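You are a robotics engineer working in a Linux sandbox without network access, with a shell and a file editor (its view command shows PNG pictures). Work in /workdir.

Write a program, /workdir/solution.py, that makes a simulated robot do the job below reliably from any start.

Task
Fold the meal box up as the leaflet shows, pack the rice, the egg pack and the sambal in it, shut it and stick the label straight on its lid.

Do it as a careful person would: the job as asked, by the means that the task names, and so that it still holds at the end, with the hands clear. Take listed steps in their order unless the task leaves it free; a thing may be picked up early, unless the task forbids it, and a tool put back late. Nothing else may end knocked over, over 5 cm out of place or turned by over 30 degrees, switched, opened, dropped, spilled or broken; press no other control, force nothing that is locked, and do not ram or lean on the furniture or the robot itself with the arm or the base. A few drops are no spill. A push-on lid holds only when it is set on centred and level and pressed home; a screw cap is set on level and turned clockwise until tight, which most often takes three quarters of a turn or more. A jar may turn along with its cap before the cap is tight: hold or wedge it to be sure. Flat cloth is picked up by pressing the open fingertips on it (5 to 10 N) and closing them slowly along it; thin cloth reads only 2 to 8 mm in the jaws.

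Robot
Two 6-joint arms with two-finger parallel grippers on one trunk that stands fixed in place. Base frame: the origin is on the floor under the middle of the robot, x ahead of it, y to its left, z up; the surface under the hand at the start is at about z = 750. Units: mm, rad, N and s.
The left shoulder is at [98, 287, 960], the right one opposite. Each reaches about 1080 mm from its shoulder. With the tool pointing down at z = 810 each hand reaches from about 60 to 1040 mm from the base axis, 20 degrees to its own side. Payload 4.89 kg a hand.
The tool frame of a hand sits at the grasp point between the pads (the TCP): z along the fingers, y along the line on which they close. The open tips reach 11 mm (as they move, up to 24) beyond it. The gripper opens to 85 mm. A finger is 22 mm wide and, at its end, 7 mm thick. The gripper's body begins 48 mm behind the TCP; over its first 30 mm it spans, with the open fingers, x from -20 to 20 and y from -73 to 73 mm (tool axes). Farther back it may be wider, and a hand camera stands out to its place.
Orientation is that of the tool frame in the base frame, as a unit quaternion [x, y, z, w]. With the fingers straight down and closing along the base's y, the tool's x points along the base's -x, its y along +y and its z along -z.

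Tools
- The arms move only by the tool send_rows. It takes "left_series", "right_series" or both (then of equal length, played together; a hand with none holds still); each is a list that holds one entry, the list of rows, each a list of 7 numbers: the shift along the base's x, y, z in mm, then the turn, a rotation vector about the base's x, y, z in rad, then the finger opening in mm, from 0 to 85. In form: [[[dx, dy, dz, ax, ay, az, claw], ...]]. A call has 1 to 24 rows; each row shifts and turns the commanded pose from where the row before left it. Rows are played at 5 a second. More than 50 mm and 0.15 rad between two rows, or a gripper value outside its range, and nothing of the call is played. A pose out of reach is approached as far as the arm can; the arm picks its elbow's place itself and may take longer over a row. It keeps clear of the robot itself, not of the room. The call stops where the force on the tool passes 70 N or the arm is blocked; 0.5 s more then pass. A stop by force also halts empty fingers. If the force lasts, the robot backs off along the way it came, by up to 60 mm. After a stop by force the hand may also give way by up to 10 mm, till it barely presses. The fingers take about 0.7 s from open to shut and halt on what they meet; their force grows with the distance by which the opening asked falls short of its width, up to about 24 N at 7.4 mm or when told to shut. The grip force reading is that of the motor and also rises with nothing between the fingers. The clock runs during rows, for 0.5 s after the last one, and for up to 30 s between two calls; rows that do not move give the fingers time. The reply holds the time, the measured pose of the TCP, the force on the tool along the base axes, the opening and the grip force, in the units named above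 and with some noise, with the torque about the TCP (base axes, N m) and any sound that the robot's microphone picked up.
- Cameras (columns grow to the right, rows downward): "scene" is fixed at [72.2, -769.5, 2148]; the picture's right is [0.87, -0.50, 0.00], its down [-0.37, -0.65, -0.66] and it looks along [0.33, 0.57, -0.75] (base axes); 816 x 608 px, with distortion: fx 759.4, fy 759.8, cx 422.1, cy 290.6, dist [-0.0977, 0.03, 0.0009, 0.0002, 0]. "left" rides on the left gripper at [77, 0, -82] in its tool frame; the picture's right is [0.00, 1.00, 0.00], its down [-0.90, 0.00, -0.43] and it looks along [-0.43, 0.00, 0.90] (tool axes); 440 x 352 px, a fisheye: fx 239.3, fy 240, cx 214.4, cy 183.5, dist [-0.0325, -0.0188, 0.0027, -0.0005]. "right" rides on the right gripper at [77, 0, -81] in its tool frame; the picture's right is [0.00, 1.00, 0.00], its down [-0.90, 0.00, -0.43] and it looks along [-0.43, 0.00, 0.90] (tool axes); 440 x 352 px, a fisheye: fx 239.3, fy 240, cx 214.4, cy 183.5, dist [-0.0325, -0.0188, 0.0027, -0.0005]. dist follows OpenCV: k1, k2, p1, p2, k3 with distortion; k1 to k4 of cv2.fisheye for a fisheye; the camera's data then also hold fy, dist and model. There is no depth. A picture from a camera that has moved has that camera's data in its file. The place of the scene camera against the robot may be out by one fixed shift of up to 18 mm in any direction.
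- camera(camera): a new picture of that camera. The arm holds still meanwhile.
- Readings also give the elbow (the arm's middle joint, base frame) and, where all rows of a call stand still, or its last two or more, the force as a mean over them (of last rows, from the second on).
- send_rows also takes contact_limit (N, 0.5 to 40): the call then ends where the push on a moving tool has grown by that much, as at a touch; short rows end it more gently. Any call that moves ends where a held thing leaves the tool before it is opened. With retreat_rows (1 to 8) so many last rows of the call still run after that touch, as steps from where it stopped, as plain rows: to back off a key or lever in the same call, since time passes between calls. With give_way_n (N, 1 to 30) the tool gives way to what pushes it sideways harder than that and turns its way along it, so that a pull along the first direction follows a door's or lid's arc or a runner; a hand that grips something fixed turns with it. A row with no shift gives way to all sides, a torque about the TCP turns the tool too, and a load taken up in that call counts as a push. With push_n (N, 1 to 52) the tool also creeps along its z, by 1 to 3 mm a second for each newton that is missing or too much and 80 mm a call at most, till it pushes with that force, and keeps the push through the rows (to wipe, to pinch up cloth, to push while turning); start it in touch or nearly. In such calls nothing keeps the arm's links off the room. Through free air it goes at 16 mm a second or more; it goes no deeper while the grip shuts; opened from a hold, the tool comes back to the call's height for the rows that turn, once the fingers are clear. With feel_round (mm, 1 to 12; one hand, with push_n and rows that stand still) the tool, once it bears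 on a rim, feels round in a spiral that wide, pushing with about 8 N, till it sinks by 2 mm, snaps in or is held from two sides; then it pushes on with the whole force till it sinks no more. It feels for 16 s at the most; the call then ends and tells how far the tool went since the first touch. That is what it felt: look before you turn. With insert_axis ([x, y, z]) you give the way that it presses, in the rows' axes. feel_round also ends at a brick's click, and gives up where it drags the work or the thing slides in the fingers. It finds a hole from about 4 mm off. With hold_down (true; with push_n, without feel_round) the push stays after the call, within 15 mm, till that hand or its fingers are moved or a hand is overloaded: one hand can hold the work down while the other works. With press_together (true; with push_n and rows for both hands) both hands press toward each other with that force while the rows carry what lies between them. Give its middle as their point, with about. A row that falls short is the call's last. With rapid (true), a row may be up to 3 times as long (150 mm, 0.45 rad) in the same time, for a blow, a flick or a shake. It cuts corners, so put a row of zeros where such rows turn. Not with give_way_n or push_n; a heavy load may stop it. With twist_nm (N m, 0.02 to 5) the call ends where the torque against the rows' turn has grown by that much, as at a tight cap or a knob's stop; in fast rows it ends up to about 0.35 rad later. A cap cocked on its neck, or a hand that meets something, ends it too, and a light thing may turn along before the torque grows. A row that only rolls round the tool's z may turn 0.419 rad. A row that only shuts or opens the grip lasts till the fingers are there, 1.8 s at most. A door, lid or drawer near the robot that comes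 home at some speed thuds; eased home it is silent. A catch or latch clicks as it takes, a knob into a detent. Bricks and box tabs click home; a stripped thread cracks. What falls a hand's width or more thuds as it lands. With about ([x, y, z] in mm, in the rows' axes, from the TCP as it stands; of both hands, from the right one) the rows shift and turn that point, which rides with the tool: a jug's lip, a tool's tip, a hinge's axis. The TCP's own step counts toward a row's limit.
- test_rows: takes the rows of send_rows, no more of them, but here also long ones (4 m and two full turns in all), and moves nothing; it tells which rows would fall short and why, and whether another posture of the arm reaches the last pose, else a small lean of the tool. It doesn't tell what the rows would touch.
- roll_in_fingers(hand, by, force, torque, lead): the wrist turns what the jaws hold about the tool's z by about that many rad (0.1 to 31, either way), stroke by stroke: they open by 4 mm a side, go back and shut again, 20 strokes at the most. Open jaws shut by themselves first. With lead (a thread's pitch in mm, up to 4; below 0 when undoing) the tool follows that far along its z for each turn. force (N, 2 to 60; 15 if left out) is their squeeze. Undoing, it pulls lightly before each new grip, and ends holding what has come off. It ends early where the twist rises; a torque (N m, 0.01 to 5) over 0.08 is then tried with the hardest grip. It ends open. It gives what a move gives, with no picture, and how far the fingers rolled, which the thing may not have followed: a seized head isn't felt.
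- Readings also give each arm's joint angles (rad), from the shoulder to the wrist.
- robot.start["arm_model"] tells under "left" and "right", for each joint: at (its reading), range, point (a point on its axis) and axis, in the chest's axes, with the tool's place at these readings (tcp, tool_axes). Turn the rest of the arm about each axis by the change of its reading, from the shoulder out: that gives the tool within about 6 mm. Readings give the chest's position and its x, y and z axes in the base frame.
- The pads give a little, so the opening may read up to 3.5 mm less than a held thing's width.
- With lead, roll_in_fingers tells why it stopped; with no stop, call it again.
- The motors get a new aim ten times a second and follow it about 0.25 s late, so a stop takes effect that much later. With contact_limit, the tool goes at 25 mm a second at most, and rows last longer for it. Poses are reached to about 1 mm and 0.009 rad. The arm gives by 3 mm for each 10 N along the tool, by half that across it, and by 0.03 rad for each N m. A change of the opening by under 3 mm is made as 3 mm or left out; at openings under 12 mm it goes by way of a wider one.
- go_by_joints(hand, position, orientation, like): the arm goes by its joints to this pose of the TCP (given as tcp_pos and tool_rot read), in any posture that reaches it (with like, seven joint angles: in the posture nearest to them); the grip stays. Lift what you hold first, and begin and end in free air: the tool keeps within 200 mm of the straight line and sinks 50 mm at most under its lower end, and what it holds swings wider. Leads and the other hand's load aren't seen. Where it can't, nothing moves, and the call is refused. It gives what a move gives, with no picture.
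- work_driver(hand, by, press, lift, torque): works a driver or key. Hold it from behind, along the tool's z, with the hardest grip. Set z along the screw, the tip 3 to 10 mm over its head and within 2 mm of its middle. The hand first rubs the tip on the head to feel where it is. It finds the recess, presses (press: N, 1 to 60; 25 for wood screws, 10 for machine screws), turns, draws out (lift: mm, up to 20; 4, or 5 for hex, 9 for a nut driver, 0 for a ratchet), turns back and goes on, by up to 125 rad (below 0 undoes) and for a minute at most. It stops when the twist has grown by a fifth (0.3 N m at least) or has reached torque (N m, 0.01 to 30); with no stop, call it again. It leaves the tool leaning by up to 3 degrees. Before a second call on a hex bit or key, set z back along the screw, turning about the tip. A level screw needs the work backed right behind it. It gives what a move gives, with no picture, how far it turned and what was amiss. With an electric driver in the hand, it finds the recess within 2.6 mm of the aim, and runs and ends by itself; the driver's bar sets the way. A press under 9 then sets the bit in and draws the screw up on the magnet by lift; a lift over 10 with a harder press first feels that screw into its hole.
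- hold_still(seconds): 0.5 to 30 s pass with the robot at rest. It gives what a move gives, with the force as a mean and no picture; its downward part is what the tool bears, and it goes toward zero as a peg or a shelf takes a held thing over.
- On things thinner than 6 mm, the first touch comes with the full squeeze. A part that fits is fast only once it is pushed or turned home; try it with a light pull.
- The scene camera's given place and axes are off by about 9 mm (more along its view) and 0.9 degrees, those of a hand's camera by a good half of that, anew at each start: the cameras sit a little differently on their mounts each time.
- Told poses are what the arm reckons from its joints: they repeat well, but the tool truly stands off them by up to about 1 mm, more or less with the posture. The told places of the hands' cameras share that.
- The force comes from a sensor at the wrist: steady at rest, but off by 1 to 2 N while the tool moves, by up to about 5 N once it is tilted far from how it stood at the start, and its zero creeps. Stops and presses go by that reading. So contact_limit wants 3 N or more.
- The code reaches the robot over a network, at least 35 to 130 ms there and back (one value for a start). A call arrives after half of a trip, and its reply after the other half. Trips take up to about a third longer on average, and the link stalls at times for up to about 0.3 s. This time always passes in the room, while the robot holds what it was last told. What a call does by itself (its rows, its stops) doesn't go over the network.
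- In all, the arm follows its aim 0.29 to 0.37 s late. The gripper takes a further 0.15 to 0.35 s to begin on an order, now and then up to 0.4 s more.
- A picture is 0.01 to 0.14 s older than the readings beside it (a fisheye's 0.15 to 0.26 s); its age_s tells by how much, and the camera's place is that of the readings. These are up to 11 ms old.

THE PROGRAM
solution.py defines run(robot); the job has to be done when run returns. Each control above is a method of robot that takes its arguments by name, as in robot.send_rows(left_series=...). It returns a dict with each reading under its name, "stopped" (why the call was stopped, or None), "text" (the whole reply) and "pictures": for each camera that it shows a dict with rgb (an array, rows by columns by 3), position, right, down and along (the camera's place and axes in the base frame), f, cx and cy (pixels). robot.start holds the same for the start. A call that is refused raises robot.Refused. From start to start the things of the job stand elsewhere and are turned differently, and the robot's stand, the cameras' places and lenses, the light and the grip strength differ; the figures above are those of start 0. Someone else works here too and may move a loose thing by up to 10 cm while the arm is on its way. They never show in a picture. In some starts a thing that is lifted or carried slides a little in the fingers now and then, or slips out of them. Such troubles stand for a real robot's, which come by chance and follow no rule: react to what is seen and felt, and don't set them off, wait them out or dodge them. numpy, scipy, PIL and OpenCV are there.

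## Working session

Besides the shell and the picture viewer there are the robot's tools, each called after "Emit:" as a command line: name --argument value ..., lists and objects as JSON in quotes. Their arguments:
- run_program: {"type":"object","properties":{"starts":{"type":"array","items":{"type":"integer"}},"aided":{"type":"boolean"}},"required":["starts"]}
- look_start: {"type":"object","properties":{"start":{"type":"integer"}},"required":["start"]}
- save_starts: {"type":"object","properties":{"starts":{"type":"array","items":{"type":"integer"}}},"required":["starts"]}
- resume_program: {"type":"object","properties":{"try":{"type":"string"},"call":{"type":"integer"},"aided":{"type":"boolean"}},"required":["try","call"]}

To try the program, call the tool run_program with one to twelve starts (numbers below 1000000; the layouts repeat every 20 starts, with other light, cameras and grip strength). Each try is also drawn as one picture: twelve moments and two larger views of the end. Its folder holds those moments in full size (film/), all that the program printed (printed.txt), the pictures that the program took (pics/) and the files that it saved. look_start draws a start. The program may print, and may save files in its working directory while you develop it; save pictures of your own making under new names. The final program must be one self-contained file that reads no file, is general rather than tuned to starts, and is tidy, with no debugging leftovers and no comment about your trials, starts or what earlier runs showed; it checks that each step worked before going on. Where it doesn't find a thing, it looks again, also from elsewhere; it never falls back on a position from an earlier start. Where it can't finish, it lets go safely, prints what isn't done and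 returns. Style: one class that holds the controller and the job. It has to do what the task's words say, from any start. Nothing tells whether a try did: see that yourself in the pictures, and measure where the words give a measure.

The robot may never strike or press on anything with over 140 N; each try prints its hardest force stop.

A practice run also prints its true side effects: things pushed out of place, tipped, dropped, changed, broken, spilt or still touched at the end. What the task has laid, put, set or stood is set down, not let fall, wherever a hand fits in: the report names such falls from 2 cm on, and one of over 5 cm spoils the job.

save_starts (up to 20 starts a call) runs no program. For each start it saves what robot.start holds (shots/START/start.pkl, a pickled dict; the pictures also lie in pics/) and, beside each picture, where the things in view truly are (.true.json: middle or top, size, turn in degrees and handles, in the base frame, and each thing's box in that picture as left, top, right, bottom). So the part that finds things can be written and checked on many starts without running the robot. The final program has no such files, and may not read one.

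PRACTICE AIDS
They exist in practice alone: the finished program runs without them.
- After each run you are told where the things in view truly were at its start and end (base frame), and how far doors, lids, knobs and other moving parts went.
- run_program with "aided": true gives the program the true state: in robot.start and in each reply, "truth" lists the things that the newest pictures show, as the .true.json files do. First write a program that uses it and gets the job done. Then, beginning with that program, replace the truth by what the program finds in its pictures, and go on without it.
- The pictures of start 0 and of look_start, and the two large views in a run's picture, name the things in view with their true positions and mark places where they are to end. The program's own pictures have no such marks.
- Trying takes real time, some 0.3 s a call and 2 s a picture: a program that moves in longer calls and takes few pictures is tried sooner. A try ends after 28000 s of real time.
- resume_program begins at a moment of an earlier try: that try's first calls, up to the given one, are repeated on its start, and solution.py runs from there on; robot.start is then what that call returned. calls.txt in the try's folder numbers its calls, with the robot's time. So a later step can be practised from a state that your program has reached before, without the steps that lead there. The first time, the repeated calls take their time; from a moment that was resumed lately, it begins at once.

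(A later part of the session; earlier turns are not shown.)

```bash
    grey = pixels[abs(warmth - bins[first + np.argmax(counts[first:first + 3])] - 0.01) < 0.03].mean(0)
    return grey / grey.mean()


def make_view(picture, side, hands, tint, mount):
    """A picture with the images that tell the things apart, and the mask of what the hands leave free."""
    view = dict(picture, side=side, hand=hands[side][:2], mount=mount, axes=np.array([picture[k] for k in ('right', 'down', 'along')]).T)
    raw = cv2.GaussianBlur(picture['rgb'].astype(np.float32), (0, 0), 0.7)
    view['colour'] = colour = (raw / tint + 3).astype(np.float32)
    red, green, blue = np.log(colour).transpose(2, 0, 1)
    limit = np.interp(raw[..., :2].mean(2), [40, 140, 210, 235, 255], [0.15, 0.09, 0.075, 0.045, -0.04])
    view['table'] = np.clip(0.5 + (limit - red + blue) / 0.09, 0, 1)
    for key, excess in (('not green', (green - red - 0.15) / 0.24), ('not red', (red - 2 * green + blue - 0.25) / 0.4)):
        view[key] = np.clip(0.5 - excess, 0, 1) * ~binary_erosion(binary_fill_holes(binary_closing(excess > 0, iterations=2)))
    view['dim'] = -2 * blue
    view['free'] = free = np.zeros(red.shape, np.uint8)
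    cv2.circle(free, (int(view['cx']), int(view['cy'])), int(0.95 * view['f']), 1, -1)
    for hand, (position, axes, opening) in hands.items():
        fingers, body = hand_balls(opening)
        balls = fingers if hand == side else np.vstack([fingers, body])
        middles = position + balls[:, :3] @ axes.T
        radii = view['f'] * np.arcsin(np.minimum(balls[:, 3] / np.linalg.norm(middles - view['position'], axis=1), 1))
        for pixel, radius in zip(project(view, middles), radii):
            cv2.circle(free, tuple(map(int, pixel)), int(radius), 0, -1)
    view['coarse'] = {k: cv2.resize(view['table'] * free, None, fx=1 / k, fy=1 / k, interpolation=cv2.INTER_AREA) for k in (2, 4)}
    return view


def pad_view(view):
    """The view in the frame of its own hand."""
    position, axes = view['hand']
    return dict(view, position=(view['position'] - position) @ axes, axes=axes.T @ view['axes'],
                free=np.ones_like(view['free']), light=np.log(view['colour'].sum(2)) / 0.8)


def pad_edges(view, pose):
    """Points on the outline of the open pads in their own camera, and the outward steps there."""
    lines = np.array([np.linspace(a, b, 10) * [1, side, 1] for side in HAND for a, b in PAD_LINES])
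    along = np.gradient(project(view, placed(lines, pose)), axis=1)
    steps = along[..., ::-1] * [1, -1] / np.linalg.norm(along, axis=2, keepdims=True) * np.sign(lines[..., 1:2])
    return lines.reshape(-1, 3), steps.reshape(-1, 2)


def silhouette(rims, sure, view, pose):
    """Points of the sure parts on a thing's outline in a picture, and the outward steps there (a pixel or a millimetre)."""
    pixels = {name: project(view, placed(rim, pose)) for name, rim in rims.items()}
    cover = paint(view, [face for name in sure for face in pixels[name]])
    cover |= cv2.dilate(paint(view, [face for name in rims if name not in sure for face in pixels[name]]), np.ones((9, 9)))
    clear = view['free'] * (1 - cover)
    found = []
    for name in sure:
        points, ahead = (rims[name] + np.roll(rims[name], -1, 1)) / 2, np.roll(pixels[name], -1, 1)
        along, faces = (ahead - pixels[name]).mean(0), (ahead + pixels[name]) / 2
        length = np.linalg.norm(along, axis=1, keepdims=True) + 1e-9
        stretch = np.maximum(view['f'] / np.linalg.norm(placed(points[0], pose) - view['position'], axis=1, keepdims=True), 1)
        for way in (1, -1):
            step = way * along[:, ::-1] * [1, -1] / length * stretch
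            outer = np.argmax((faces * step).sum(2), 0), np.arange(len(step))
            keep = np.min([sample(image, faces[outer] + k * step) for image, k in ((clear, 2.5), (clear, 5), (view['free'], -4))], 0) > 0.7
            found.append(np.hstack([points[outer], step])[keep & (length[:, 0] > 1.5)])
    found = np.vstack(found)
    return found[:, :3], found[:, 3:]


def find_edges(view, outside, pixels, steps, reach):
    """Where the image named outside rises along each outward step, and whether it does."""
    offsets = np.arange(-reach - 4, reach + 4.1, 0.5)
    line = pixels[:, None] + offsets[:, None] * steps[:, None]
    kernel = np.array([[-1] * 6 + [-0.6, -0.3, 0, 0.3, 0.6] + [1] * 6]) / 6.9
    rise = cv2.filter2D(sample(view[outside], line), -1, kernel)[:, 8:-8]
    best = np.arange(len(pixels)), np.argmax(rise * (1 - 0.3 * (offsets[8:-8] / reach) ** 2), 1)
    edges = line[:, 8:-8][best]
    seen = (rise[best] > 0.45) & (sample(view['free'], edges + 3 * steps) * sample(view['free'], edges - 3 * steps) > 0.9)
    offsets = np.arange(-2.5, 2.6, 0.25)
    line = edges[:, None] + offsets[:, None] * steps[:, None]
    slope = sum(np.gradient(sample(view['colour'][..., k], line), axis=1) ** 2 for k in range(3)) * np.hanning(len(offsets)) + 1e-12
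    return edges + steps * (slope @ offsets / slope.sum(1))[:, None], seen


def track(views, outside, edge_points, pose, spread, reaches):
    """Fits a pose to the edges in the pictures and, if spread has twelve more entries, also the cameras' mounts.

    Returns the pose, the share of the outline that was found, and how far the pose may be off.
    """
    mounts = {view['side']: view['mount'] for view in views}
    x = np.concatenate([pose] + [mounts.get(side, np.zeros(6)) for side in HAND])
    basis = np.eye(16)[np.flatnonzero(spread)] * np.pad(spread, (0, 16 - len(spread)))
    change = np.zeros(len(basis))
    for reach in reaches:
        slopes, misses, seen = [], [], []
        for view in views:
            points, steps = edge_points(view, x[:4])
            if len(points) == 0:
                continue
            mount = slice(4, 10) if view['side'] == LEFT else slice(10, 16)
            pixels = [project(view, placed(points, y[:4]), y[mount]) for y in (x, *(x + basis / 100))]
            edges, found = find_edges(view, outside, pixels[0], steps, reach)
            across = steps / (steps ** 2).sum(1, keepdims=True)
            slopes.append(100 * ((pixels[1:] - pixels[0]) * across).sum(2).T)
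            misses.append(((edges - pixels[0]) * across).sum(1))
            seen.append(found)
        if not seen:
            return pose, 0.0, np.inf
        slopes, misses, seen = np.vstack(slopes), np.concatenate(misses), np.concatenate(seen)
        step = np.zeros(len(basis))
        for width in (reach, reach / 2, reach / 3, reach / 4, reach / 4):
            weights = seen / (1 + ((misses - slopes @ step) / width) ** 2) ** 2 / 4
            step = np.linalg.solve(slopes.T * weights @ slopes + np.eye(len(basis)), slopes.T * weights @ misses - change)
        change, x = change + step, x + step @ basis
        for side, mount in mounts.items():
            mount[:] = x[4:10] if side == LEFT else x[10:]
    fits = seen & (abs(misses - slopes @ step) < 1.6)
    found, whole = (slopes.T * k @ slopes / 4 + np.eye(len(basis)) for k in (fits, 1))
    doubt = np.sqrt(np.diag(basis.T @ np.linalg.inv(found) @ basis))
    return x[:4], np.linalg.eigvals(np.linalg.solve(whole, found)).real.min(), np.max(doubt[:4] * [1, 1, 0, 2])


def contrast(views, rims, pose, scale):
    """How much table shows just outside the box's outline, less what shows inside it."""
    points = placed(np.vstack([rim.mean(0) for rim in rims.values()]), pose)
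    ends = np.cumsum([rim.shape[1] for rim in rims.values()])
    total = 0.0
    for view in views:
        mask = paint(view, np.split(project(view, points), ends[:-1]), scale)
        total += (view['coarse'][scale] * (cv2.dilate(mask, np.ones((5, 5))) - 2.0 * mask)).sum()
    return total


def search(views, rims, pose, reach):
    """The likeliest poses of the box within reach of a pose."""
    def best(middle, ranges, steps, count):
        grid = np.meshgrid(*(np.arange(-(r // s), r // s + 1) * s for r, s in zip(ranges, steps)))
        poses = middle + np.insert(np.stack(grid, -1).reshape(-1, 3), 2, 0, axis=1)
        return poses[np.argsort([-contrast(views, rims, p, 4) for p in poses])[:count]]

    coarse = np.array([24.0, 24.0, 9.0])
    found = best(pose, (reach, reach, 45), coarse, 5)
    for k in (2, 3, 5):
        found = [best(p, coarse / k, coarse / k, 1)[0] for p in found]
    return sorted(found, key=lambda p: -contrast(views, rims, p, 4))


def spots(view, outside, middle, reach, size, turns):
    """Poses of the likeliest dark patches of this length and width on a level plane."""
    steps = np.arange(-reach, reach, 3.0)
    grid = middle + np.stack(np.meshgrid(steps, steps, 0), -1)[:, :, 0]
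    pixels = project(view, grid)
    seen = np.float32(sample(view['free'], pixels) > 0.5)
    value = seen * np.float32(sample(view[outside], pixels))
    span = 3 * np.arange(-(size[0] // 5) - 5, size[0] // 5 + 6)
    scores = []
    for turn in turns:
        z = (span + 1j * span[:, None]) * np.exp(-1j * np.radians(turn))
        out = np.maximum(abs(z.real) - size[0] / 2, abs(z.imag) - size[1] / 2) if size[0] > size[1] else abs(z) - size[0] / 2
        means = []
        for area in (out < -1, (out > 2) & (out < 14)):
            total, share = (cv2.filter2D(image, -1, np.float32(area / area.sum()), borderType=cv2.BORDER_CONSTANT) for image in (value, seen))
            means.append(np.where(share > 0.6, total / np.maximum(share, 0.6), np.nan))
        scores.append(np.nan_to_num(means[1] - means[0]))
    best = np.max(scores, 0)
    peaks = sorted(map(tuple, np.argwhere((best > 0.25) & (best == cv2.dilate(best, np.ones((15, 15)))))), key=lambda k: -best[k])
    return [np.array([*grid[k], turns[np.argmax([score[k] for score in scores])]]) for k in peaks[:6]]


def recognise(views, name, middle, reach, turns=range(0, 180, 6)):
    """The pose of a food, or of the label's red band, on the level of middle and within reach of it; None if it does not show."""
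    outside, size, heights, corner, least = LOOKS[name]
    edge_points, oblong = partial(silhouette, prism(*size, *heights, corner), ['block']), size[0] > size[1]
    for pose in spots(views[0], outside, middle + [0, 0, np.mean(heights)], reach, size, turns if oblong else [0]):
        pose[2] = middle[2]
        pose, support, doubt = track(views, outside, edge_points, pose, [10, 10, 0, 8 * oblong], (8, 4, 3))
        if support > least and doubt < 7:
            return pose
    return None


E
cat >> job.py <<'E'
class Job:
    """The controller and the job. A step that goes wrong raises RuntimeError and is done again."""

    def __init__(self, robot):
        self.robot, self.state = robot, robot.start
        self.troubles = (RuntimeError, robot.Refused)
        self.aim = {s: self.pose(s) for s in HAND}
        self.grip = {s: self.opening(s) for s in HAND}
        self.mounts = {s: np.zeros(6) for s in HAND}
        self.tints = {s: [] for s in HAND}
        self.views, self.shape = [], {}
        self.box = np.array([520.0, 20.0, TABLE, 0.0])
        self.board = self.feeder = self.feeder_foot = self.nearest_x = None

    # ---------------------------------------------------------------- moving
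    @property
    def origin(self):
        return np.array([*self.box[:2], TABLE])

    @property
    def axes(self):
        return rot('z', self.box[3])

    def read(self, side, what):
        return np.array(self.state[f'{HAND[side]}_{what}'], float)

    def pose(self, side):
        return self.read(side, 'tcp_pos'), Rot.from_quat(self.read(side, 'tool_rot')).as_matrix()

    def opening(self, side):
        return float(np.clip(self.read(side, 'gripper_width'), 0, 85))

    def tip(self, side):
        """The measured place of the fingertips in the box's frame."""
        p, r = self.pose(side)
        return (p + r[:, 2] * tip_length(self.grip[side]) - self.origin) @ self.axes

    def at(self, point, orientation, opening=0.0, across=0.0):
        """The target that puts the fingertips, or a point across from them, at a point of the box's frame."""
        r = self.axes @ orientation
        return self.origin + self.axes @ np.array(point, float) - r @ [0, across, tip_length(opening)], r, opening

    def shifted(self, target, shift):
        return (target[0] + self.axes @ np.array(shift, float), *target[1:])

    def by(self, side, shift, opening=None):
        return self.shifted((*self.aim[side], self.grip[side] if opening is None else opening), shift)

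    def overlook(self, side):
        return self.at([-10, 240 * side, 230], tool(-90 * side, left=15 * side), 85)

    def send(self, rows, **options):
        self.state = self.robot.send_rows(**{HAND[s] + '_series': [r] for s, r in rows.items()}, **options)
        return self.state['stopped']

    def rows(self, side, way, step, turn):
        """The rows that take a hand through a list of targets, each of which may name its own step, and the targets after each row."""
        (p0, r0), rows, targets = self.aim[side], [], []
        if Rot.from_matrix(way[0][1] @ r0.T).magnitude() > 2.3:
            way = [((p0 + way[0][0]) / 2, DOWN, way[0][2])] + way
        for p, r, opening, *pace in way:
            d, w = p - p0, Rot.from_matrix(r @ r0.T).as_rotvec()
            n = int(max(1, np.ceil(np.linalg.norm(d) / (pace[0] if pace else step)), np.ceil(np.linalg.norm(w) / turn)))
            rows += [[*map(float, d / n), *map(float, w / n), float(opening)]] * n
            targets += [(p0 + d * k / n, Rot.from_rotvec(w * k / n).as_matrix() @ r0, opening) for k in range(1, n + 1)]
            p0, r0 = p, r
        return rows, targets

    def move(self, ways, step=48.0, turn=0.145, rest=0, **options):
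        """Takes the hands through their lists of targets; tells whether a touch ended that early."""
        plans = {s: self.rows(s, way, step, turn) for s, way in ways.items()}
        count = max(len(rows) for rows, _ in plans.values()) + rest
        padded = {s: rows + [[0.0] * 6 + rows[-1][6:]] * (count - len(rows)) for s, (rows, _) in plans.items()}
        for first in range(0, count, 24):
            stopped = self.send({s: rows[first:first + 24] for s, rows in padded.items()}, **options)
            row = stopped and re.search(r'row (\d+)', self.state['text'])
            done = first + (int(row[1]) if row else 24)
            remaining = {s: targets[min(done, len(targets)) - 1:] for s, (_, targets) in plans.items()}
            shortfall = max(self.settle(s, targets[0], stopped) for s, targets in remaining.items())
            if stopped and 'left the tool' in stopped:
                return self.move(remaining, rest=rest, **options)
            if stopped and 'as much as was asked' in stopped:
                return True
            if stopped or shortfall > 25:
                raise RuntimeError(stopped or 'a pose is out of reach')
        return False

    def settle(self, side, target, stopped):
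        """Keeps the record of a hand's commanded pose true; returns how far the hand is from its target."""
        shortfall = np.linalg.norm(target[0] - self.pose(side)[0])
        adrift = shortfall > (2.2 if np.linalg.norm(self.read(side, 'force')) < 4 else 25)
        self.aim[side], self.grip[side] = self.pose(side) if stopped or adrift else target[:2], target[2]
        return shortfall

    def push(self, side, direction, force, rows=8, **options):
        self.send({side: [[0.0] * 6 + [float(self.grip[side])]] * rows}, push_n=force,
                  insert_axis=[float(x) for x in self.axes @ direction], **options)
        self.aim[side] = self.pose(side)

    def withdraw(self, side, shift, opening=None):
        self.move({side: [self.by(side, shift, opening)]}, rest=1)
        self.aim[side] = self.pose(side)

    def let_go(self, side):
        self.withdraw(side, [0, 0, 22], min(self.grip[side] + 4, 85) if self.grip[side] else 0)

    def wait(self, seconds):
        self.state = self.robot.hold_still(seconds=seconds)

    def note(self, text):
        pass

    def stand_clear(self):
        """Draws each hand back along its fingers, up and sideways, from wherever a step has left it."""
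        for side in sorted(HAND, key=lambda s: -self.tip(s)[2]):
            (p, r), (_, v, z) = self.pose(side), self.tip(side)
            opening = 50 if z > 180 else self.opening(side)
            back = self.shifted((p - 60 * r[:, 2], r, opening), [0, 0, 10])
            up = self.shifted(back, [0, 0, max(130 - z + 60 * r[2, 2], 0)])
            self.aim[side] = p, r
            for way in ([(p, r, opening), back], [up, self.shifted(up, [0, side * max(215 - v * side, 0), 0])]):
                try:
                    self.move({side: way}, step=20, rest=1)
                except self.troubles as trouble:
                    print(f'While drawing back: {trouble}')

    # ---------------------------------------------------------------- looking
    def look(self, *sides):
        hands = {s: (*self.pose(s), self.opening(s)) for s in HAND}
        self.views = []
        for side in sides or HAND:
            picture = self.robot.camera(camera=HAND[side])['pictures'][HAND[side]]
            if len(self.tints[side]) < 5:
                self.tints[side].append(table_tint(picture['rgb']))
            give = [0, 0, 0.09 * max(self.read(side, 'force')[2] - 3, 0)]
            picture = dict(picture, position=np.add(picture['position'], give))
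            self.views.append(make_view(picture, side, hands, np.median(self.tints[side], 0), self.mounts[side]))
        return self.views

    def fit(self, views, guess, spread=(15, 15, 0, 5), reaches=(12, 6, 3, 3)):
        return track(views, 'table', partial(silhouette, fold(self.shape, 6), firm(self.shape)), guess, spread, reaches)[:2]

    def locate(self, reach=120):
        """Finds the box in new pictures; returns how far its edges are from where they were taken to be, or None if it does not show."""
        pose, support = self.fit(self.look(), self.box)
        if support < 0.5:
            for guess in search(self.views, fold(self.shape, 40), self.box, reach)[:2]:
                other = self.fit(self.views, guess)
                if other[1] > max(support + 0.15, 0.45):
                    pose, support = other
        self.note(f'L{support:.2f}')
        if support < 0.33:
            return None
        shift, self.box = np.linalg.norm((pose - self.box) * [1, 1, 0, 2]), pose
        return shift

    def lookouts(self, *sides):
        """Takes the hands to one high place after another, and yields the pictures from there."""
        for place in LOOKOUTS:
            self.move({s: [(np.multiply(place, [1, s, 1]), DOWN, 85)] for s in sides}, rest=1)
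            yield self.look(*sides)

    def hunt(self, side, name, height):
        """The pose of a thing at about this height over the table, on a hand's half of it."""
        for views in self.lookouts(side):
            pose = recognise(views, name, np.array([620, 280 * side, self.box[2] + height]), 330)
            if pose is not None:
                return pose
        raise RuntimeError(f'the {name} is not to be seen')

    def stand_off(self):
        """Takes both hands to their places beside the box, and finds it."""
        self.move({s: [self.overlook(s)] for s in HAND})
        shift = self.locate()
        if shift is None and all(self.locate(240) is None for _ in self.lookouts(*HAND)):
            raise RuntimeError('the box is not to be seen')
        if shift is None or shift > 30:
            self.stand_off()

    def gauge(self, panel):
        """Measures a crease's angle in the last pictures; where they leave it open, the expected angle stands."""
        expected = self.shape.get(panel, 0)
        self.note(f'G{panel}')
        return max(np.arange(-25, 101, 2.5), key=lambda angle: contrast(self.views, fold({**self.shape, panel: angle}, 40), self.box, 2)
                   - 0.3 * abs(angle - expected))

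    def approach(self, hover):
        """Takes the hands to their places over the box, and follows if it has been moved meanwhile."""
        self.move(hover())
        for _ in range(3):
            if (self.locate() or 0) < 8:
                return
            self.move({s: way[-1:] for s, way in hover().items()})
        raise RuntimeError('the box does not stay in its place')

    def hold(self, side, force):
        """Presses the box on the table, and makes sure that it is where the hand expected it."""
        self.push(side, [0, 0, -1], force, hold_down=True)
        self.note('held')
        if (self.locate() or 0) > 16:
            raise RuntimeError('the box has been moved')

    def survey(self):
        """Finds the blank and learns from it how the cameras sit on the hands; finds the board and the feeder."""
        self.look()
        for views in self.lookouts(*HAND):
            self.box = search(views, fold({}, 40), np.array([520, 20, TABLE, 0]), 240)[0]
            if self.calibrate():
                break
        else:
            raise RuntimeError('the blank is not to be seen')
        self.nearest_x = self.box[0] - 25
        rice, egg = (self.hunt(LEFT, name, BOARD) for name in ('rice', 'egg pack'))
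        self.board = np.array([*(egg + 0.05 * (egg - rice))[:3], egg[3] + 90]), (138, 62)
        label = self.label_pose(self.hunt(RIGHT, 'label', FEEDER))
        self.feeder, self.feeder_foot = ((np.append(placed([ahead, 0, 0], label), label[3]), (half, 60)) for ahead, half in ((25, 71), (41, 55)))
        self.note('surveyed')

    def calibrate(self):
        """Fits the cameras' mounts to their own pads and to the blank; tells whether all pictures agree."""
        views = []
        for side in HAND:
            self.mounts[side][:] = 0
            self.move({-side: [self.at([0, -330 * side, 280], tool(60 * side), 85)]})
            for point, r in (([90, 20, 330], tool(-10 * side)), ([60, 70, 230], tool(-90 * side)),
                             ([30, 150, 130], tool(-75 * side, left=35 * side)), ([-20, 60, 130], tool(0, near=25))):
                self.move({side: [self.at(np.multiply(point, [1, side, 1]), r, 85)]}, rest=1)
                views += self.look(side)
        self.move({s: [self.overlook(s)] for s in HAND})
        track([pad_view(v) for v in views], 'light', pad_edges, np.zeros(4), [0] * 4 + [5, 5, 8, 0, 0, 0] * 2, (24, 12, 6, 3, 3))
        self.box, _ = self.fit(views, self.box, [30, 30, 1, 10] + [0.4, 0.4, 0.8, 0.5, 0.5, 0.5] * 2, (16, 10, 5, 3, 3))
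        supports = [self.fit([view], self.box, (8, 8, 0, 3), (3,))[1] for view in views]
        self.note(f'calibrated {np.round(supports, 2).tolist()}')
        return min(supports) > 0.2

    @staticmethod
    def label_pose(band):
        """The pose of the label's middle, turned toward its red band, which lies on the side away from the robot."""
        pose = np.array([*band[:3], band[3] % 180 - 90])
        return np.append(placed([-BAND, 0, 0], pose), pose[3])

    # ---------------------------------------------------------------- making room
    def wing_trouble(self, side):
        """How far a hand lacks room or reach at its wing of the flat lid."""
        room = min(gap(outline(hand, side=side), self.box[None], block)[0] for hand, block in ((WING_FINGER, self.board), (WING_HAND, self.feeder)))
        way = np.linalg.norm(placed([290, 125 * side, 0], self.box)[:2] - np.multiply(SHOULDER, [1, side]))
        return 3 * max(8 - room, 0) + max(way - 800, 0) / 5

    def turn_blank(self):
        """Pushes the left side flap toward the robot, which swings the lid away from the feeder."""
        start, r = np.array([76, 205, 0]), tool(-90)
        self.approach(lambda: {LEFT: [self.at(start + [0, 0, 110], r)]})
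        self.move({LEFT: [self.at(start + [0, 0, 3], r)]}, rest=1)
        self.push(LEFT, [0, 0, -1], 3, rows=6)
        self.move({LEFT: [self.by(LEFT, [-75, 0, 0])]}, step=6, rest=1, push_n=3)
        self.aim[LEFT] = self.pose(LEFT)
        self.move({LEFT: [self.by(LEFT, [8, 0, 3]), self.by(LEFT, [10, 0, 80])]})
        self.stand_off()
        self.note('blank turned')

    def best_place(self, stage):
        """The way to a place for the box where the given stage, and if possible the later ones, can be done."""
        grid = np.meshgrid(self.nearest_x + np.arange(0, 171, 10), np.arange(-160, 221, 10), self.box[2], np.arange(-30, 31, 5))
        poses = np.vstack([self.box, np.stack(grid, -1).reshape(-1, 4)])
        x, y, _, turn = poses.T
        cost = (np.maximum(520 - x, 0) / 15) ** 2 + (np.maximum(x - 620, 0) / 30) ** 2 + (np.maximum(abs(y) - 50, 0) / 40) ** 2 + (turn / 7) ** 2
        cost += np.abs(poses - self.box) @ [0.005, 0.005, 0, 0.02] + 7 * (np.arange(len(poses)) > 0)
        blocks = {LEFT: self.board, RIGHT: self.feeder}

        def crowding(points, block):
            return (np.maximum(24 - gap(points, poses, block), 0) / 3) ** 2

        for name in list(STAGES)[list(STAGES).index(stage):]:
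            side, hand, holder, tight = STAGES[name]
            cramp = (np.maximum(195 - np.min([arm_span(side, *pose, poses) for pose in tight], 0), 0) / 5) ** 2
            cost += (1 if name == stage else 0.03) * (cramp + crowding(outline(hand, side=side), blocks[side])
                                                      + crowding(outline(holder, side=-side), blocks[-side]))
        lying = np.vstack([outline(BODY)] + [outline(FLAT_SIDE, side=s) for s in HAND if self.shape.get(HAND[s] + ' outer', 0) < 80])
        cost += crowding(lying, self.board) + crowding(lying, self.feeder_foot)
        for i in np.argsort(cost):
            for detour in (0, 30, 60, 90) * (i > 0):
                half = (self.box + poses[i]) / 2
                half[0] = max(half[0] - detour, self.nearest_x)
                way = np.vstack([np.linspace(self.box, half, 7), np.linspace(half, poses[i], 7)])
                gaps = [gap(lying, way, block) for block in (self.board, self.feeder_foot)]
                if all(g.min() >= min(g[0], 15) - 2 for g in gaps):
                    return [half, poses[i]]
            if i == 0:
                return []

    def make_room(self, stage):
        """Slides the box by its upright tuck flap to where the hands have room for a stage of the work."""
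        r = tool(90, near=-4)
        for _ in range(2):
            places = self.best_place(stage)
            if not places:
                return
            ahead = max(HALF_U + 240 * cos(self.gauge('back')) - 5, 79)
            self.approach(lambda: {RIGHT: [self.at([70, -190, 290], r, 85), self.at([ahead + 5, 0, 290], r, 85)]})
            self.move({RIGHT: [self.at([ahead, 0, 228], r, 85)]})
            self.move({RIGHT: [self.at([79, 0, 215], r)]}, rest=4)
            self.note('tuck held')
            way = []
            for self.box in places:
                way.append(self.at([79, 0, 215], r))
            self.move({RIGHT: way, LEFT: [self.overlook(LEFT)]}, step=15, turn=0.06, rest=1)
            self.leave_tuck(RIGHT)
            self.stand_off()
            self.note('slid')
            if np.linalg.norm((self.box - places[-1]) * [1, 1, 0, 2]) < 14:
                return

    def leave_tuck(self, side):
        self.move({side: [self.by(side, [0, 0, 2], 60)]}, rest=1)
        self.move({side: [self.by(side, [3, 0, 65]), self.by(side, [-10, 195 * side, 65])]})

    # ---------------------------------------------------------------- folding
    def catch_edge(self, side, inward, force):
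        """Lands the shut fingers beside a flat flap and presses them against its cut edge."""
        if self.move({side: [self.by(side, [0, 0, -7.5])]}, step=0.7, contact_limit=3):
            self.push(side, [0, 0, -1], 4, rows=5)
        else:
            self.move({side: [self.by(side, [0, 0, 3])]})
        self.note('landed')
        self.push(side, inward, force, rows=9)
        self.note('edge')

    def hold_base(self, side, hover, r):
        """One hand presses the base on the table while the other one waits over its start."""
        lean = tool(-90 * side, left=30 * side)
        self.approach(lambda: {side: [self.at([-22, 70 * side, 110], lean, 30)], -side: [self.at(hover, r)]})
        self.move({side: [self.at([-22, 0, 10], lean, 30)]})
        self.hold(side, 32)

    def hold_flat_side(self, side):
        r = tool(-90 * side, left=3 * side)
        self.approach(lambda: {side: [self.at([-25, 225 * side, 110], r, 80)]})
        self.move({side: [self.at([0, 228 * side, 8], r, 80)]})
        self.hold(side, 28)

    def release(self, holder):
        self.let_go(holder)
        self.move({s: [self.by(s, [0, 20 * s, 80])] for s in HAND})

    def behind_lid(self, side, angle, radius=176, sideways=120, lead=0.0):
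        """The target that touches the lid's outside when the back wall stands at this angle."""
        lean = np.interp(angle, [30, 70], [10, 0])
        x, z = beside(angle, radius, radius * sin(angle) - np.interp(angle, [30, 90], [28, 22]) * sin(max(angle, 90)), lean)
        return self.at([HALF_U + x - lead, sideways * side, z], tool(-90 * side, left=side * np.interp(sideways, [114, 120], [0, 12]), near=-lean))

    def before_front(self, side, angle, lead=0.0):
        """The target that touches the front wall's outside when it stands at this angle."""
        lean = np.interp(angle, [50, 120], [22, 5])
        x, z = beside(angle, WALL, WALL * sin(angle) - 16 * sin(max(angle, 90)), lean)
        return self.at([-HALF_U - x + lead, -50 * side, z], tool(-90 * side, near=lean))

    def lift_back(self):
        """Lifts the lid by the cut edge of a wing, twice, till the back wall keeps enough of a bend for a finger to get behind it."""
        def arc(first, angles):
            x0, z0 = chain([WALL, 98], [first, 0])
            points = [chain([WALL, 98], [a, min(0.7 * (a - first), 13)]) for a in angles]
            return [self.by(side, [x - x0, 0, z - z0]) for x, z in points]

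        flat = self.shape.get('back', 0) < 5
        for _ in range(3):
            if flat and min(map(self.wing_trouble, HAND)) > 16:
                self.turn_blank()
        side = min((RIGHT, LEFT), key=self.wing_trouble)
        edge, normal = np.array([231.5, 120 * side, 0]), np.array([0.944, 0.33 * side, 0])
        r, way = tool(-70.7 * side), []
        self.hold_base(-side, edge + 13 * normal + [0, 0, 110], r)
        if flat:
            self.move({side: [self.at(edge + 13 * normal + [0, 0, 3], r)]}, rest=1)
            self.catch_edge(side, -normal, 9)
            way = arc(0, (1, 2.5, 5, 8, 12, 16, 20, 25, 30, 35, 40, 44))
            self.shape['back'] = 10
            self.move({side: way}, step=15, rest=5)
            self.note('back lift')
        start, r = edge + 17 * normal + [0, 0, 3], tool(-70.7 * side, near=-10)
        outside = self.at(start + [8, 0, 60], r)
        self.move({side: way[::-1][1:5] + [outside, self.at(start, r)]}, step=25)
        self.push(side, -normal, 5, rows=9)
        self.note('edge again')
        way = arc(7, (9, 12, 16, 21, 27, 34, 42, 50, 58, 66, 74, 80))
        self.move({side: way}, step=20)
        self.note('back lift 2')
        self.move({side: way[::-1][1:9] + [outside]}, step=30)
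        self.shape['back'] = 28
        self.release(-side)

    def fold_back(self):
        """Bends the back wall far past upright, so that it springs back to about upright."""
        side = min((RIGHT, LEFT), key=self.wing_trouble)
        back = partial(self.behind_lid, side)
        self.hold_flat_side(-side)
        first = back(22, 176, 114, -6)
        self.move({side: [self.shifted(first, [0, 80 * side, 140]), self.shifted(first, [20, 10 * side, 90]), first]})
        path = [(a, 176, 114, 3) for a in (28, 36, 45, 55, 65, 75, 85, 95, 105, 115)]
        path += [(122, 160, 80), (128, 125, 30), (134, 103, -15), (143, 103, -15), (151, 103, -15), (157, 103, -15)]
        self.shape.update({'back': 85, 'left back ear': -20, 'right back ear': -20})
        self.move({side: [back(*p) for p in path]}, step=25)
        self.wait(4)
        self.note('back held')
        self.move({side: [back(*p) for p in path[::-1][3:11]]}, step=35)
        self.withdraw(side, [15, 70 * side, 0])
        self.release(-side)

    def lift_front(self):
        self.make_room('right ears')
        r = tool(90)
        self.hold_base(LEFT, [-147, -120, 110], r)
        self.move({RIGHT: [self.at([-147, -22, 40], r), self.at([-147, -22, 3], r)]}, rest=1)
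        self.catch_edge(RIGHT, [1, 0, 0], 12)
        self.shape['front'] = 19
        self.move({RIGHT: [self.by(RIGHT, [75 * (1 - cos(a)), 0, WALL * sin(a)]) for a in range(3, 49, 3)]})
        self.note('front lift')
        self.withdraw(RIGHT, [-34, 0, -12])
        self.move({RIGHT: [self.at([-147, -120, 90], r)]})
        self.release(LEFT)

    def fold_front(self):
        front = partial(self.before_front, RIGHT)
        self.hold_flat_side(LEFT)
        first = front(19, -10)
        self.move({RIGHT: [self.shifted(first, [10, -170, 130]), self.shifted(first, [0, 0, 70]), first]})
        path = [(19, 3), (26, 3), (33, 3), (41, 2), (50, 1)] + [(a, 0) for a in (60, 70, 80, 90, 100, 110, 120, 131, 141, 150, 158)]
        self.shape.update({'front': 85, 'left front ear': -11, 'right front ear': -11})
        self.move({RIGHT: [front(*p) for p in path]}, step=15)
        self.wait(4)
        self.note('front held')
        self.move({RIGHT: [front(a) for a in (130, 115, 100, 85, 72)]}, step=20)
        self.move({RIGHT: [self.at([-120, 0, 110], tool(90)), self.at([-100, -200, 130], tool(90))]})
        self.release(LEFT)

    def fold_ears(self, side):
        def ear(end, angle, short=0.0):
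            if end > 0:
                r = rot('z', 4 * side) @ tool(0, left=side * np.interp(angle, [0, 110], [47, 55]))
            else:
                r = tool(0, left=side * np.interp(angle, [0, 70], [28, 34]), near=np.interp(angle, [0, 90, 150], [19, 8, -6]))
            along = np.array([-end * sin(angle), side * cos(angle), 0])
            out = np.array([end * cos(angle), side * sin(angle), 0])
            radius, height = np.interp(angle, [0, 90], [44, 37]), np.interp(angle, [60, 130], [14, 19])
            on_wall = np.array([0, side * 95, height]) + radius * along + (CARD / 2 + finger_reach(-out, r) + short) * out
            return self.at([end * HALF_U, 0, 0] + rot('y', 4 * end) @ on_wall, r)

        def clear(point, left, near=0.0):
            return self.at(np.multiply(point, [1, side, 1]), tool(0, left=left * side, near=near))

        self.make_room(HAND[side] + ' ears')
        self.hold_flat_side(-side)
        for name, end, hover, low in ((' back ear', 1, ([108, 185, 110], 25), ([106, 172, 32], 36)),
                                      (' front ear', -1, ([-112, 142, 90], 26, 16), ([-106, 140, 45], 28, 19))):
            if self.shape[HAND[side] + name] >= 50:
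                continue
            self.approach(lambda: {side: [clear(*hover)]})
            self.move({side: [clear(*low), ear(end, 0, 27 + 5 * end)]})
            self.note('at ear')
            self.shape[HAND[side] + name] = 86
            self.move({side: [ear(end, a) for a in (0, 15, 30, 45, 60, 75, 90, 105, 120, 134, 146, 154)]}, step=14)
            self.wait(3)
            self.note('ear held')
            last = ear(end, 70)
            self.move({side: [ear(end, a) for a in (130, 110, 90)]
                       + [last, self.shifted(last, [-5 * end, 18 * side, 25]), clear([-25, 150, 100], 26, 5)]}, step=30)
        self.shape.update(front=78, back=78)
        self.release(-side)

    def stand_walls(self):
        """Pushes the front and back walls upright, so that the ears lie low enough for a side wall to roll over them."""
        front, back = partial(self.before_front, LEFT), partial(self.behind_lid, LEFT)
        self.hold_flat_side(RIGHT)
        first = front(70, -8)
        self.move({LEFT: [self.shifted(first, [-15, 170, 70]), self.shifted(first, [-5, 0, 50]), first]})
        self.move({LEFT: [front(a) for a in (78, 85, 91)]}, rest=4)
        self.note('front stood')
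        last, first = front(72), back(70, lead=-10)
        self.move({LEFT: [front(82), last, self.shifted(last, [0, 0, 50]), self.shifted(last, [0, 250, 90]), self.shifted(first, [0, 90, 10]), first]})
        self.move({LEFT: [back(a) for a in (76, 82, 87, 92)]}, rest=4)
        self.note('back stood')
        self.move({LEFT: [back(a) for a in (87, 81, 74)] + [self.shifted(back(74), [0, 90, 0])]})
        self.shape.update(front=86, back=86)
        self.release(RIGHT)

    def roll_side(self, side):
        """Folds a side flap's end over, raises it over the ears and presses its tabs into the base."""
        def fingertip(s, z, lean, opening, finger):
            r = tool(0, left=lean * side, near=np.interp(lean, [10, 35], [4, 0]))
            return self.at(np.array([0, side * s, z]) + 3.3 * r[:, 2], r, opening, across=finger * side * (opening / 2 + 3.5))

        def pusher(slope, lead=0.0):
            s, z = np.add(chain([WALL, 6.9], [0, slope / 5]), beside(slope, 69.3, 69.3 * sin(slope) - 22, 22))
            return self.at([0, side * (HALF_V + s - lead), max(z, 5)], tool(0, left=22 * side))

        def roller(slope, lean, opening):
            return fingertip(175 + 51 * cos(slope) + 7 * sin(slope), 7 + 51 * sin(slope) - 7 * cos(slope), lean, opening, -1)

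        def lifter(angle, radius, off, lean, opening=50):
            return fingertip(HALF_V + radius * cos(angle) + off * sin(angle), CARD / 2 + radius * sin(angle) - off * cos(angle), lean, opening, 1)

        def astride(z, opening):
            return self.at([0, side * (99.7 - max(opening, 9.5) / 2), z], tool(0, near=15), opening)

        outer, top, inner = (f'{HAND[side]} {part}' for part in ('outer', 'top', 'inner'))
        self.make_room(HAND[side] + ' side')
        start, r = np.array([0, side * 261.5, 3]), tool(45 * side, left=-8 * side, near=5)
        self.approach(lambda: {-side: [self.at([-25, -150 * side, 150], r), self.at([-15, -40 * side, 120], r)],
                               side: [self.at(start + [0, 0, 127], tool())]})
        self.move({-side: [self.at([-3, -28 * side, 6], r)]})
        self.hold(-side, 28)
        if self.shape.get(outer, 0) < 25:
            if self.shape.get(inner, 0) < 8:
                self.move({side: [self.at(start, tool())]}, rest=1)
                self.catch_edge(side, [0, -side, 0], 12)
                self.move({side: [self.by(side, [0, -side * 77 * (1 - cos(a)), 75 * sin(a)]) for a in (2, *range(5, 58, 4))]})
                self.note('side lift')
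                self.withdraw(side, [0, 42 * side, -10])
                self.look(side)
                self.shape[inner] = 20
                self.check({inner: 8})
            self.move({side: [pusher(20, -12)]})
            self.move({side: [pusher(a) for a in (20, 28, 38, 50)]
                       + [roller(*p) for p in ((62, 22, 24), (72, 22, 24), (85, 25, 24), (100, 29, 30), (115, 35, 38), (130, 40, 46))]
                       + [lifter(0, 86, -3.5, 40), lifter(0, 82, -1.9, 40), lifter(0, 78.5, -1.9, 40)]}, step=14)
            self.note('rolled over')
            way = [lifter(*p) for p in ((3, 78, -1, 40), (7, 77.5, 0.5, 42), (12, 76.5, 2.5, 45), (20, 74, 4.6, 48), (32, 71, 4.6, 50))]
        else:
            way = [lifter(30, 115, 4.6, 50, 80), lifter(32, 70, 4.6, 50, 80)]
        self.shape.update({outer: 50, top: 25, inner: 78})
        way += [lifter(angle, radius, 4.6, lean) for angle, radius, lean in ((45, 68, 48), (60, 65, 42), (74, 62, 32), (86, 58, 18), (88, 52, 8))]
        self.move({side: way + [astride(45, 48)]}, step=14)
        self.note('raised')
        self.let_go(-side)
        self.move({-side: [self.by(-side, [-10, -20 * side, 90]), self.by(-side, [-30, -150 * side, 140])]})
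        way = [astride(*p) for p in ((39, 42), (33, 36), (29, 31), (26, 26), (23, 21), (21, 16), (19, 12), (17, 8), (14, 8), (11, 8))]
        locked = any(self.press_tabs(side, first) for first in (way, way[::-1][2:7] + way[4:], way[::-1][2:7] + way[4:]))
        self.withdraw(side, [0, 0, 22], 50)
        self.move({side: [self.by(side, [-10, 0, 80])]})
        if not locked:
            raise RuntimeError('the tabs do not click home')
        self.shape.update({f'{HAND[side]} {part}': 90 for part in ('outer', 'top', 'inner', 'front ear', 'back ear')}, front=88.5, back=90)

    def press_tabs(self, side, way):
        """Squeezes a rolled side wall together and presses it down; tells whether its tabs click."""
        self.move({side: way})
        self.note('down')
        heard = self.state['text']
        self.push(side, [0, 0, -1], 52, rows=13)
        if 'click' not in heard + self.state['text']:
            self.send({side: [[0, 0, -0.7 * (row < 5), 0, 0, 0, self.grip[side]] for row in range(11)]})
            self.aim[side] = self.pose(side)
        self.note('pressed')
        return 'click' in heard + self.state['text']

    # ---------------------------------------------------------------- packing
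    def in_box(self, pose):
        return pose is not None and gap(np.zeros((1, 2)), pose[None], (self.box, (HALF_U, HALF_V)))[0] < 0

    def look_into_box(self, name):
        self.move({LEFT: [self.at([-25, 0, 230], tool(), 85)]})
        self.locate()
        return self.in_box(recognise(self.views[:1], name, self.box[:3] + [0, 0, CARD], 130))

    def pack(self, name):
        width, near, u, side = FOOD[name]

        def holding(foot, axes, opening, back=0.0):
            r = axes @ tool(near=near)
            return foot + axes @ [0, 0, 7] - r[:, 2] * (tip_length(width) + back), r, opening

        def grasp(pose, height=0.0, opening=width + 18):
            turn = pose[3] if side else self.board[0][3]
            return holding(pose[:3] + [0, 0, height + TABLE - self.box[2]], rot('z', (turn + 100) % 180 - 100), opening)

        def inside(opening, shift=(0, 0, 0), back=0.0):
            foot = self.origin + self.axes @ np.add([u, v, CARD + 1 + width / 2 * sin(tilt)], shift)
            return holding(foot, self.axes @ rot('x', tilt * side), opening, back)

        self.make_room('packing')
        if self.look_into_box(name):
            return
        food = self.hunt(LEFT, name, BOARD)
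        self.move({LEFT: [grasp(food, 190, 85)]})
        for height in (70, 30):
            food[2] = self.box[2] + BOARD * (gap(np.zeros((1, 2)), food[None], self.board)[0] < 0)
            self.move({LEFT: [grasp(food, height)]}, rest=1)
            before, food = food, recognise(self.look(LEFT), name, food[:3], 150)
            self.note(f'F{name}')
            if food is None or np.linalg.norm((food - before)[:2]) > height / 3:
                raise RuntimeError(f'the {name} has been moved')
        if self.move({LEFT: [grasp(food, 20), grasp(food)]}, rest=1, contact_limit=4):
            raise RuntimeError(f'a finger meets something beside the {name}')
        self.note('at ' + name)
        self.move({LEFT: [grasp(food, opening=0)]}, rest=1)
        self.note('gripped')
        tilt = 22 * abs(side)
        v = side * (31 + width / 2 * cos(tilt)) if side else -11
        try:
            self.check_grip(name)
            self.move({LEFT: [self.by(LEFT, [0, 0, 110]), inside(0, [-25 - u, 230 - v, 110])]})
            self.locate()
            self.move({LEFT: [inside(0, [-25 - u, 90 - v, 110]), inside(0, [-10, -12 * side, 100])]})
            self.check_grip(name)
            self.move({LEFT: [inside(0, [0, -10 * side, 15]), (*inside(0), 4)]}, rest=1, contact_limit=6)
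            self.note('placed')
            if self.tip(LEFT)[2] > 50:
                raise RuntimeError(f'the {name} does not go into the box')
        except self.troubles:
            self.put_back(grasp(food, opening=0), width)
            raise
        self.move({LEFT: [(self.aim[LEFT][0] - self.aim[LEFT][1][:, 2] * 0, self.aim[LEFT][1], width + 6)]}, rest=1)
        self.move({LEFT: [(*inside(width + 6, back=30), 10), inside(width + 6, [-20, 0, 95], 30), self.at([-40, 0, 190], tool(), 85)]})
        self.note('packed')
        if not self.look_into_box(name):
            raise RuntimeError(f'the {name} does not show in the box')

    def check_grip(self, name):
        if abs(self.opening(LEFT) + 1 - FOOD[name][0]) > 5:
            raise RuntimeError(f'the {name} is not held well')

    def put_back(self, grasp, width):
        """Sets down what the left hand may still hold where it was taken from."""
        if self.opening(LEFT) > 15:
            if np.linalg.norm(self.pose(LEFT)[0] - grasp[0]) > 20:
                self.move({LEFT: [self.by(LEFT, [0, 0, max(120 - self.tip(LEFT)[2], 0)]), self.shifted(grasp, [0, 0, 110])]})
                self.move({LEFT: [grasp]}, contact_limit=5)
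            self.move({LEFT: [self.by(LEFT, [0, 0, 0], min(max(self.opening(LEFT), width) + 15, 85))]}, rest=1)

    # ---------------------------------------------------------------- shutting
    def take_tuck(self, side):
        r = tool(-90 * side, near=-2)
        self.approach(lambda: {side: [self.at([50, 190 * side, 290], r, 85), self.at([68, 0, 290], r, 85)]})
        self.move({side: [self.at([65, 0, 232], r, 85)]})
        self.move({side: [self.by(side, [0, 0, 0], 0)]}, rest=1)
        self.hold(side, 8)

    def hold_right_wall(self):
        r = tool(90, left=-18)
        self.approach(lambda: {RIGHT: [self.at([0, -150, 130], r, 40)]})
        self.move({RIGHT: [self.at([0, -103, 82], r, 40)]})
        self.hold(RIGHT, 20)

    def fold_wing(self, side):
        r = rot('z', 4 * side) @ tool(0, left=side * 60)

        def wing(angle, short=0.0):
            along = np.array([-sin(angle), side * cos(angle), 0])
            out = np.array([cos(angle), side * sin(angle), 0])
            radius = np.interp(angle, [0, 90], [48, 42])
            return self.at([63, side * 86.9, 135] + radius * along + (CARD / 2 + finger_reach(-out, r) + short) * out, r)

        self.take_tuck(-side)
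        first = wing(0, 15)
        self.move({side: [self.shifted(first, [-60, 110 * side, 50]), self.shifted(first, [0, 60 * side, 20]), first]})
        self.shape[HAND[side] + ' wing'] = 86
        self.move({side: [wing(a) for a in (0, 15, 30, 45, 60, 75, 90, 105, 120, 134, 144, 150)]}, step=14)
        self.note('wing')
        self.wait(3)
        self.move({side: [wing(a) for a in (130, 110, 90, 70)] + [self.shifted(wing(70), [-20, 70 * side, 20])]}, step=30)
        self.leave_tuck(-side)

    def fold_tuck(self):
        """Turns the pinched tuck flap about its crease."""
        def turned(angle, back=0.0, opening=0):
            turn = self.axes @ rot('y', -angle) @ self.axes.T
            return crease + self.axes @ [angle / 8, 0, 0] + turn @ (p - crease - back * r[:, 2]), turn @ r, opening

        self.hold_right_wall()
        self.take_tuck(LEFT)
        p, r = self.pose(LEFT)
        crease = self.origin + self.axes @ [self.tip(LEFT)[0], 0, 190]
        self.shape['tuck'] = 46
        self.move({LEFT: [turned(a) for a in range(8, 81, 8)]})
        self.note('tuck')
        self.wait(3)
        self.move({LEFT: [turned(a) for a in (72, 64, 56, 48)]})
        self.move({LEFT: [turned(48, 0, 40)]}, rest=1)
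        self.move({LEFT: [turned(48, 55, 40), self.at([0, 190, 280], tool(-90), 85)]})
        self.let_go(RIGHT)

    def shut_lid(self):
        """Pulls the tuck flap down, brings the lid over with the flap bent in, and presses it home."""
        def contacts(lid, tuck, along_lid, along_tuck):
            """Where the fingertips touch the outsides of the lid and of the tuck flap, in the side view."""
            crease = np.array([HALF_U - 117.5 * sin(lid), 74.3 + 117.5 * cos(lid)])
            a = lid + tuck
            return (crease + along_lid * np.array([sin(lid), -cos(lid)]) + 4.6 * np.array([cos(lid), sin(lid)]),
                    crease + along_tuck * np.array([-sin(a), cos(a)]) + 4.6 * np.array([cos(a), sin(a)]))

        def jaws(point, near, opening, finger):
            r = tool(-90, near=near)
            return self.at(np.array([point[0], 15, point[1]]) + 3.3 * r[:, 2], r, opening, across=finger * (opening / 2 + 3.3))

        def astride(lid, tuck):
            back, front = contacts(lid, tuck, 30 + (lid > 4) * lid / 7, 45 - (lid > 4) * lid / 20)
            d = back - front
            return jaws(back, np.degrees(np.arctan2(d[1], d[0])), np.hypot(*d) - 6.6, 1)

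        self.hold_right_wall()
        over = self.shifted(jaws(contacts(0, 44, 0, 50)[1], 0, 50, -1), [0, 0, 25])
        self.approach(lambda: {LEFT: [self.at([30, 190, 280], tool(-90), 50), self.shifted(over, [0, 0, 20])]})
        self.shape.update(lid=55, tuck=65)
        for way in ([over] + [jaws(contacts(lid, tuck, 0, 49)[1], 0, 50, -1) for lid, tuck in ((0, 46), (4, 58), (7, 70), (7, 82))],
                    [jaws(contacts(lid, tuck, 0, 47)[1], -5, 48, -1) for lid, tuck in ((6, 93), (4, 104))] + [astride(4, 116)],
                    [astride(lid, 116) for lid in range(10, 65, 6)],
                    [jaws(contacts(lid, 0, along, 0)[0], near, 42, 1) for lid, along, near in ((67, 30, 20), (71, 24, 12), (77, 24, 5), (84, 25, 0), (90, 26, 0))]):
            self.move({LEFT: way}, step=14)
            self.note('lid')
        for force in (10, 22):
            self.push(LEFT, [0, 0, -1], force, rows=10)
            self.note('lid pressed')
            if self.tip(LEFT)[2] < LID_TOP - 1:
                self.shape.update({'lid': 91, 'tuck': 90, 'left wing': 90, 'right wing': 90})
                break
        self.withdraw(LEFT, [0, 0, 60])
        self.let_go(RIGHT)

    # ---------------------------------------------------------------- labelling
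    def see_label(self, views, label):
        band = recognise(views, 'label', placed([BAND, 0, 0], label), 160)
        if band is None:
            raise RuntimeError('the label has been moved')
        return self.label_pose(band)

    def peel_label(self):
        """Takes the label off the feeder by a corner; its free third bends up about a line 15 mm before its middle."""
        def over(point, r, opening=85):
            return placed(point, label) + [0, 0, TABLE - self.box[2]], rot('z', label[3]) @ r, opening

        def pinch(angle, opening=0, shift=(0, 0, 0)):
            r = tool(90, near=90 - angle)
            return over(np.add([-15.3, -35, 0], shift) - r[:, 2] * (PINCH + tip_length(0)), r, opening)

        label, views = self.label_pose(self.hunt(RIGHT, 'label', FEEDER)), []
        for point, r in (([10, 0, 110], tool()), ([0, -20, 70], tool(70, near=10))):
            self.move({RIGHT: [over(point, r)]}, rest=1)
            views = self.look(RIGHT) + views
            label = self.see_label(views, label)
        self.note('Flabel')
        self.move({RIGHT: [pinch(62, 36, (-20, 0, 35))]}, rest=1)
        if np.linalg.norm(self.see_label(self.look(RIGHT), label) - label) > 9:
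            raise RuntimeError('the label has been moved')
        self.move({RIGHT: [pinch(62, 36, (-20, 0, -16)), (*pinch(62, 36, (-2.5, 0, -16)), 7), (*pinch(62, 36), 5)]}, rest=1)
        self.note('scooped')
        self.move({RIGHT: [pinch(62)]}, rest=2)
        self.note('pinched')
        self.move({RIGHT: [pinch(a) for a in range(66, 91, 6)]}, rest=1)
        self.note('turned')
        self.move({RIGHT: [pinch(90, shift=(3, 0, 15))]}, step=2, rest=1)
        self.move({RIGHT: [pinch(90, shift=(20, 0, 100))]}, step=20)
        self.note('peeled')

    def band_on_lid(self, name, height):
        """How far the label's red band is, in the left picture, from its place on the lid (ahead, left, turn); None if it does not show."""
        place = placed([BAND, LABEL_V, height], self.box)
        band = recognise(self.views[:1], name, place, 75, self.box[3] + np.arange(66, 115, 6))
        return None if band is None else np.append(((band[:3] - place) @ self.axes)[:2], band[3] - self.box[3] - 90)

    def stick_label(self):
        """Sets the label's far edge on the lid, lays it down from there and presses it on."""
        def pinch(slope, opening=0, shift=(0, 0, 0)):
            r = tool(90, near=90 - LAY)
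            corner = np.add([46 - 61.3 * cos(slope), -35, 61.3 * sin(slope)], shift) - PINCH * r[:, 2]
            p, r, _ = self.at([0, LABEL_V, LID_TOP] + rot('z', 2.5) @ corner + [-1, 1.5, 0], rot('z', 2.5) @ r)
            return p, r, opening

        self.peel_label()
        r = tool(-90, left=15)
        self.move({RIGHT: [pinch(LAY, shift=(0, -60, 60))]})
        self.approach(lambda: {RIGHT: [pinch(LAY, shift=(0, 0, 25))], LEFT: [self.at([50, 20, 190], r, 85)]})
        hanging = self.band_on_lid('hanging label', LID_TOP + 18)
        self.note(f'over lid {hanging}')
        self.move({RIGHT: [pinch(a) for a in (LAY, 30, 25, 20, 15, 10, 5, 1)]}, step=4, rest=1)
        self.note('laid')
        self.move({LEFT: [self.at([15, LABEL_V, LID_TOP + 30], r, 24), self.at([15, LABEL_V, LID_TOP + 3], r, 24)]})
        self.push(LEFT, [0, 0, -1], 8, hold_down=True)
        self.move({RIGHT: [pinch(1, 8)]}, rest=2)
        self.move({RIGHT: [pinch(1, 8, (-25, 0, 10))]}, step=3)
        self.note('out')
        self.move({RIGHT: [self.by(RIGHT, [-12, 0, 25]), self.overlook(RIGHT)]})
        self.withdraw(LEFT, [0, 0, 15])
        for u in (30, 0, -30):
            for opening in (0, 60):
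                self.move({LEFT: [self.by(LEFT, [0, 0, 8])] + [self.at([u, LABEL_V, LID_TOP + z], tool(), opening) for z in (12, 2)]})
                self.push(LEFT, [0, 0, -1], 8, rows=6)
        self.move({LEFT: [self.by(LEFT, [0, 0, 40]), self.at([20, LABEL_V, 190], tool(), 85)]}, rest=1)
        self.locate()
        off = self.band_on_lid('label', LID_TOP)
        self.note(f'labelled {off}')
        if off is None:
            raise RuntimeError('the label does not show on the lid')
        print(f'The label lies {np.hypot(*off[:2]):.0f} mm and {abs(off[2]):.1f} degrees from its place.')

    # ---------------------------------------------------------------- the job
    def check(self, least):
        """Fails unless the last pictures show each of these creases bent at least that far."""
        short = {panel: angle for panel in least for angle in [self.gauge(panel)] if angle < least[panel]}
        self.shape.update(short)
        if short:
            raise RuntimeError(', '.join(f'the {panel} stands at {angle:.0f} degrees' for panel, angle in short.items()))

    def ensure(self, name, step, least):
        """Does a step till it has worked, four times at the most; tells whether it has."""
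        for _ in range(4):
            try:
                try:
                    step()
                except self.troubles:
                    self.stand_clear()
                    if not least:
                        raise
                    self.note('aborted')
                self.stand_off()
                self.check(least)
                self.note('done ' + name)
                return True
            except self.troubles as trouble:
                print(f'Trouble ({name}): {trouble}')
        return False

    def steps(self):
        """Name, action, and the least angles of the creases afterwards."""
        yield 'find the things', self.survey, {}
        yield 'lift the back wall', self.lift_back, {'back': 18}
        yield 'fold the back wall', self.fold_back, {'back': 72}
        yield 'lift the front wall', self.lift_front, {'front': 8}
        yield 'fold the front wall', self.fold_front, {'front': 70}
        for side in (RIGHT, LEFT):
            yield f'fold the {HAND[side]} ears', partial(self.fold_ears, side), {f'{HAND[side]} {end} ear': 50 for end in ('back', 'front')}
        yield 'stand the walls upright', self.stand_walls, {'front': 79, 'back': 80}
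        for side in HAND:
            yield f'lock the {HAND[side]} wall', partial(self.roll_side, side), {HAND[side] + ' outer': 80}
        for name in FOOD:
            yield f'pack the {name}', partial(self.pack, name), {}
        for side in HAND:
            yield f'fold the {HAND[side]} wing', partial(self.fold_wing, side), {HAND[side] + ' wing': 55}
        yield 'fold the tuck flap', self.fold_tuck, {'tuck': 25}
        yield 'shut the lid', self.shut_lid, {'lid': 84}
        yield 'stick the label on', self.stick_label, {}

    def work(self):
        steps = list(self.steps())
        while steps and self.ensure(*steps[0]):
            steps.pop(0)
        print('Not done: ' + '; '.join(step[0] for step in steps) + '.' if steps else 'The box is packed, shut and labelled.')


def run(robot):
    Job(robot).work()
E
python -c "import job"; wc -l job.py
```

```text
1255 job.py
```

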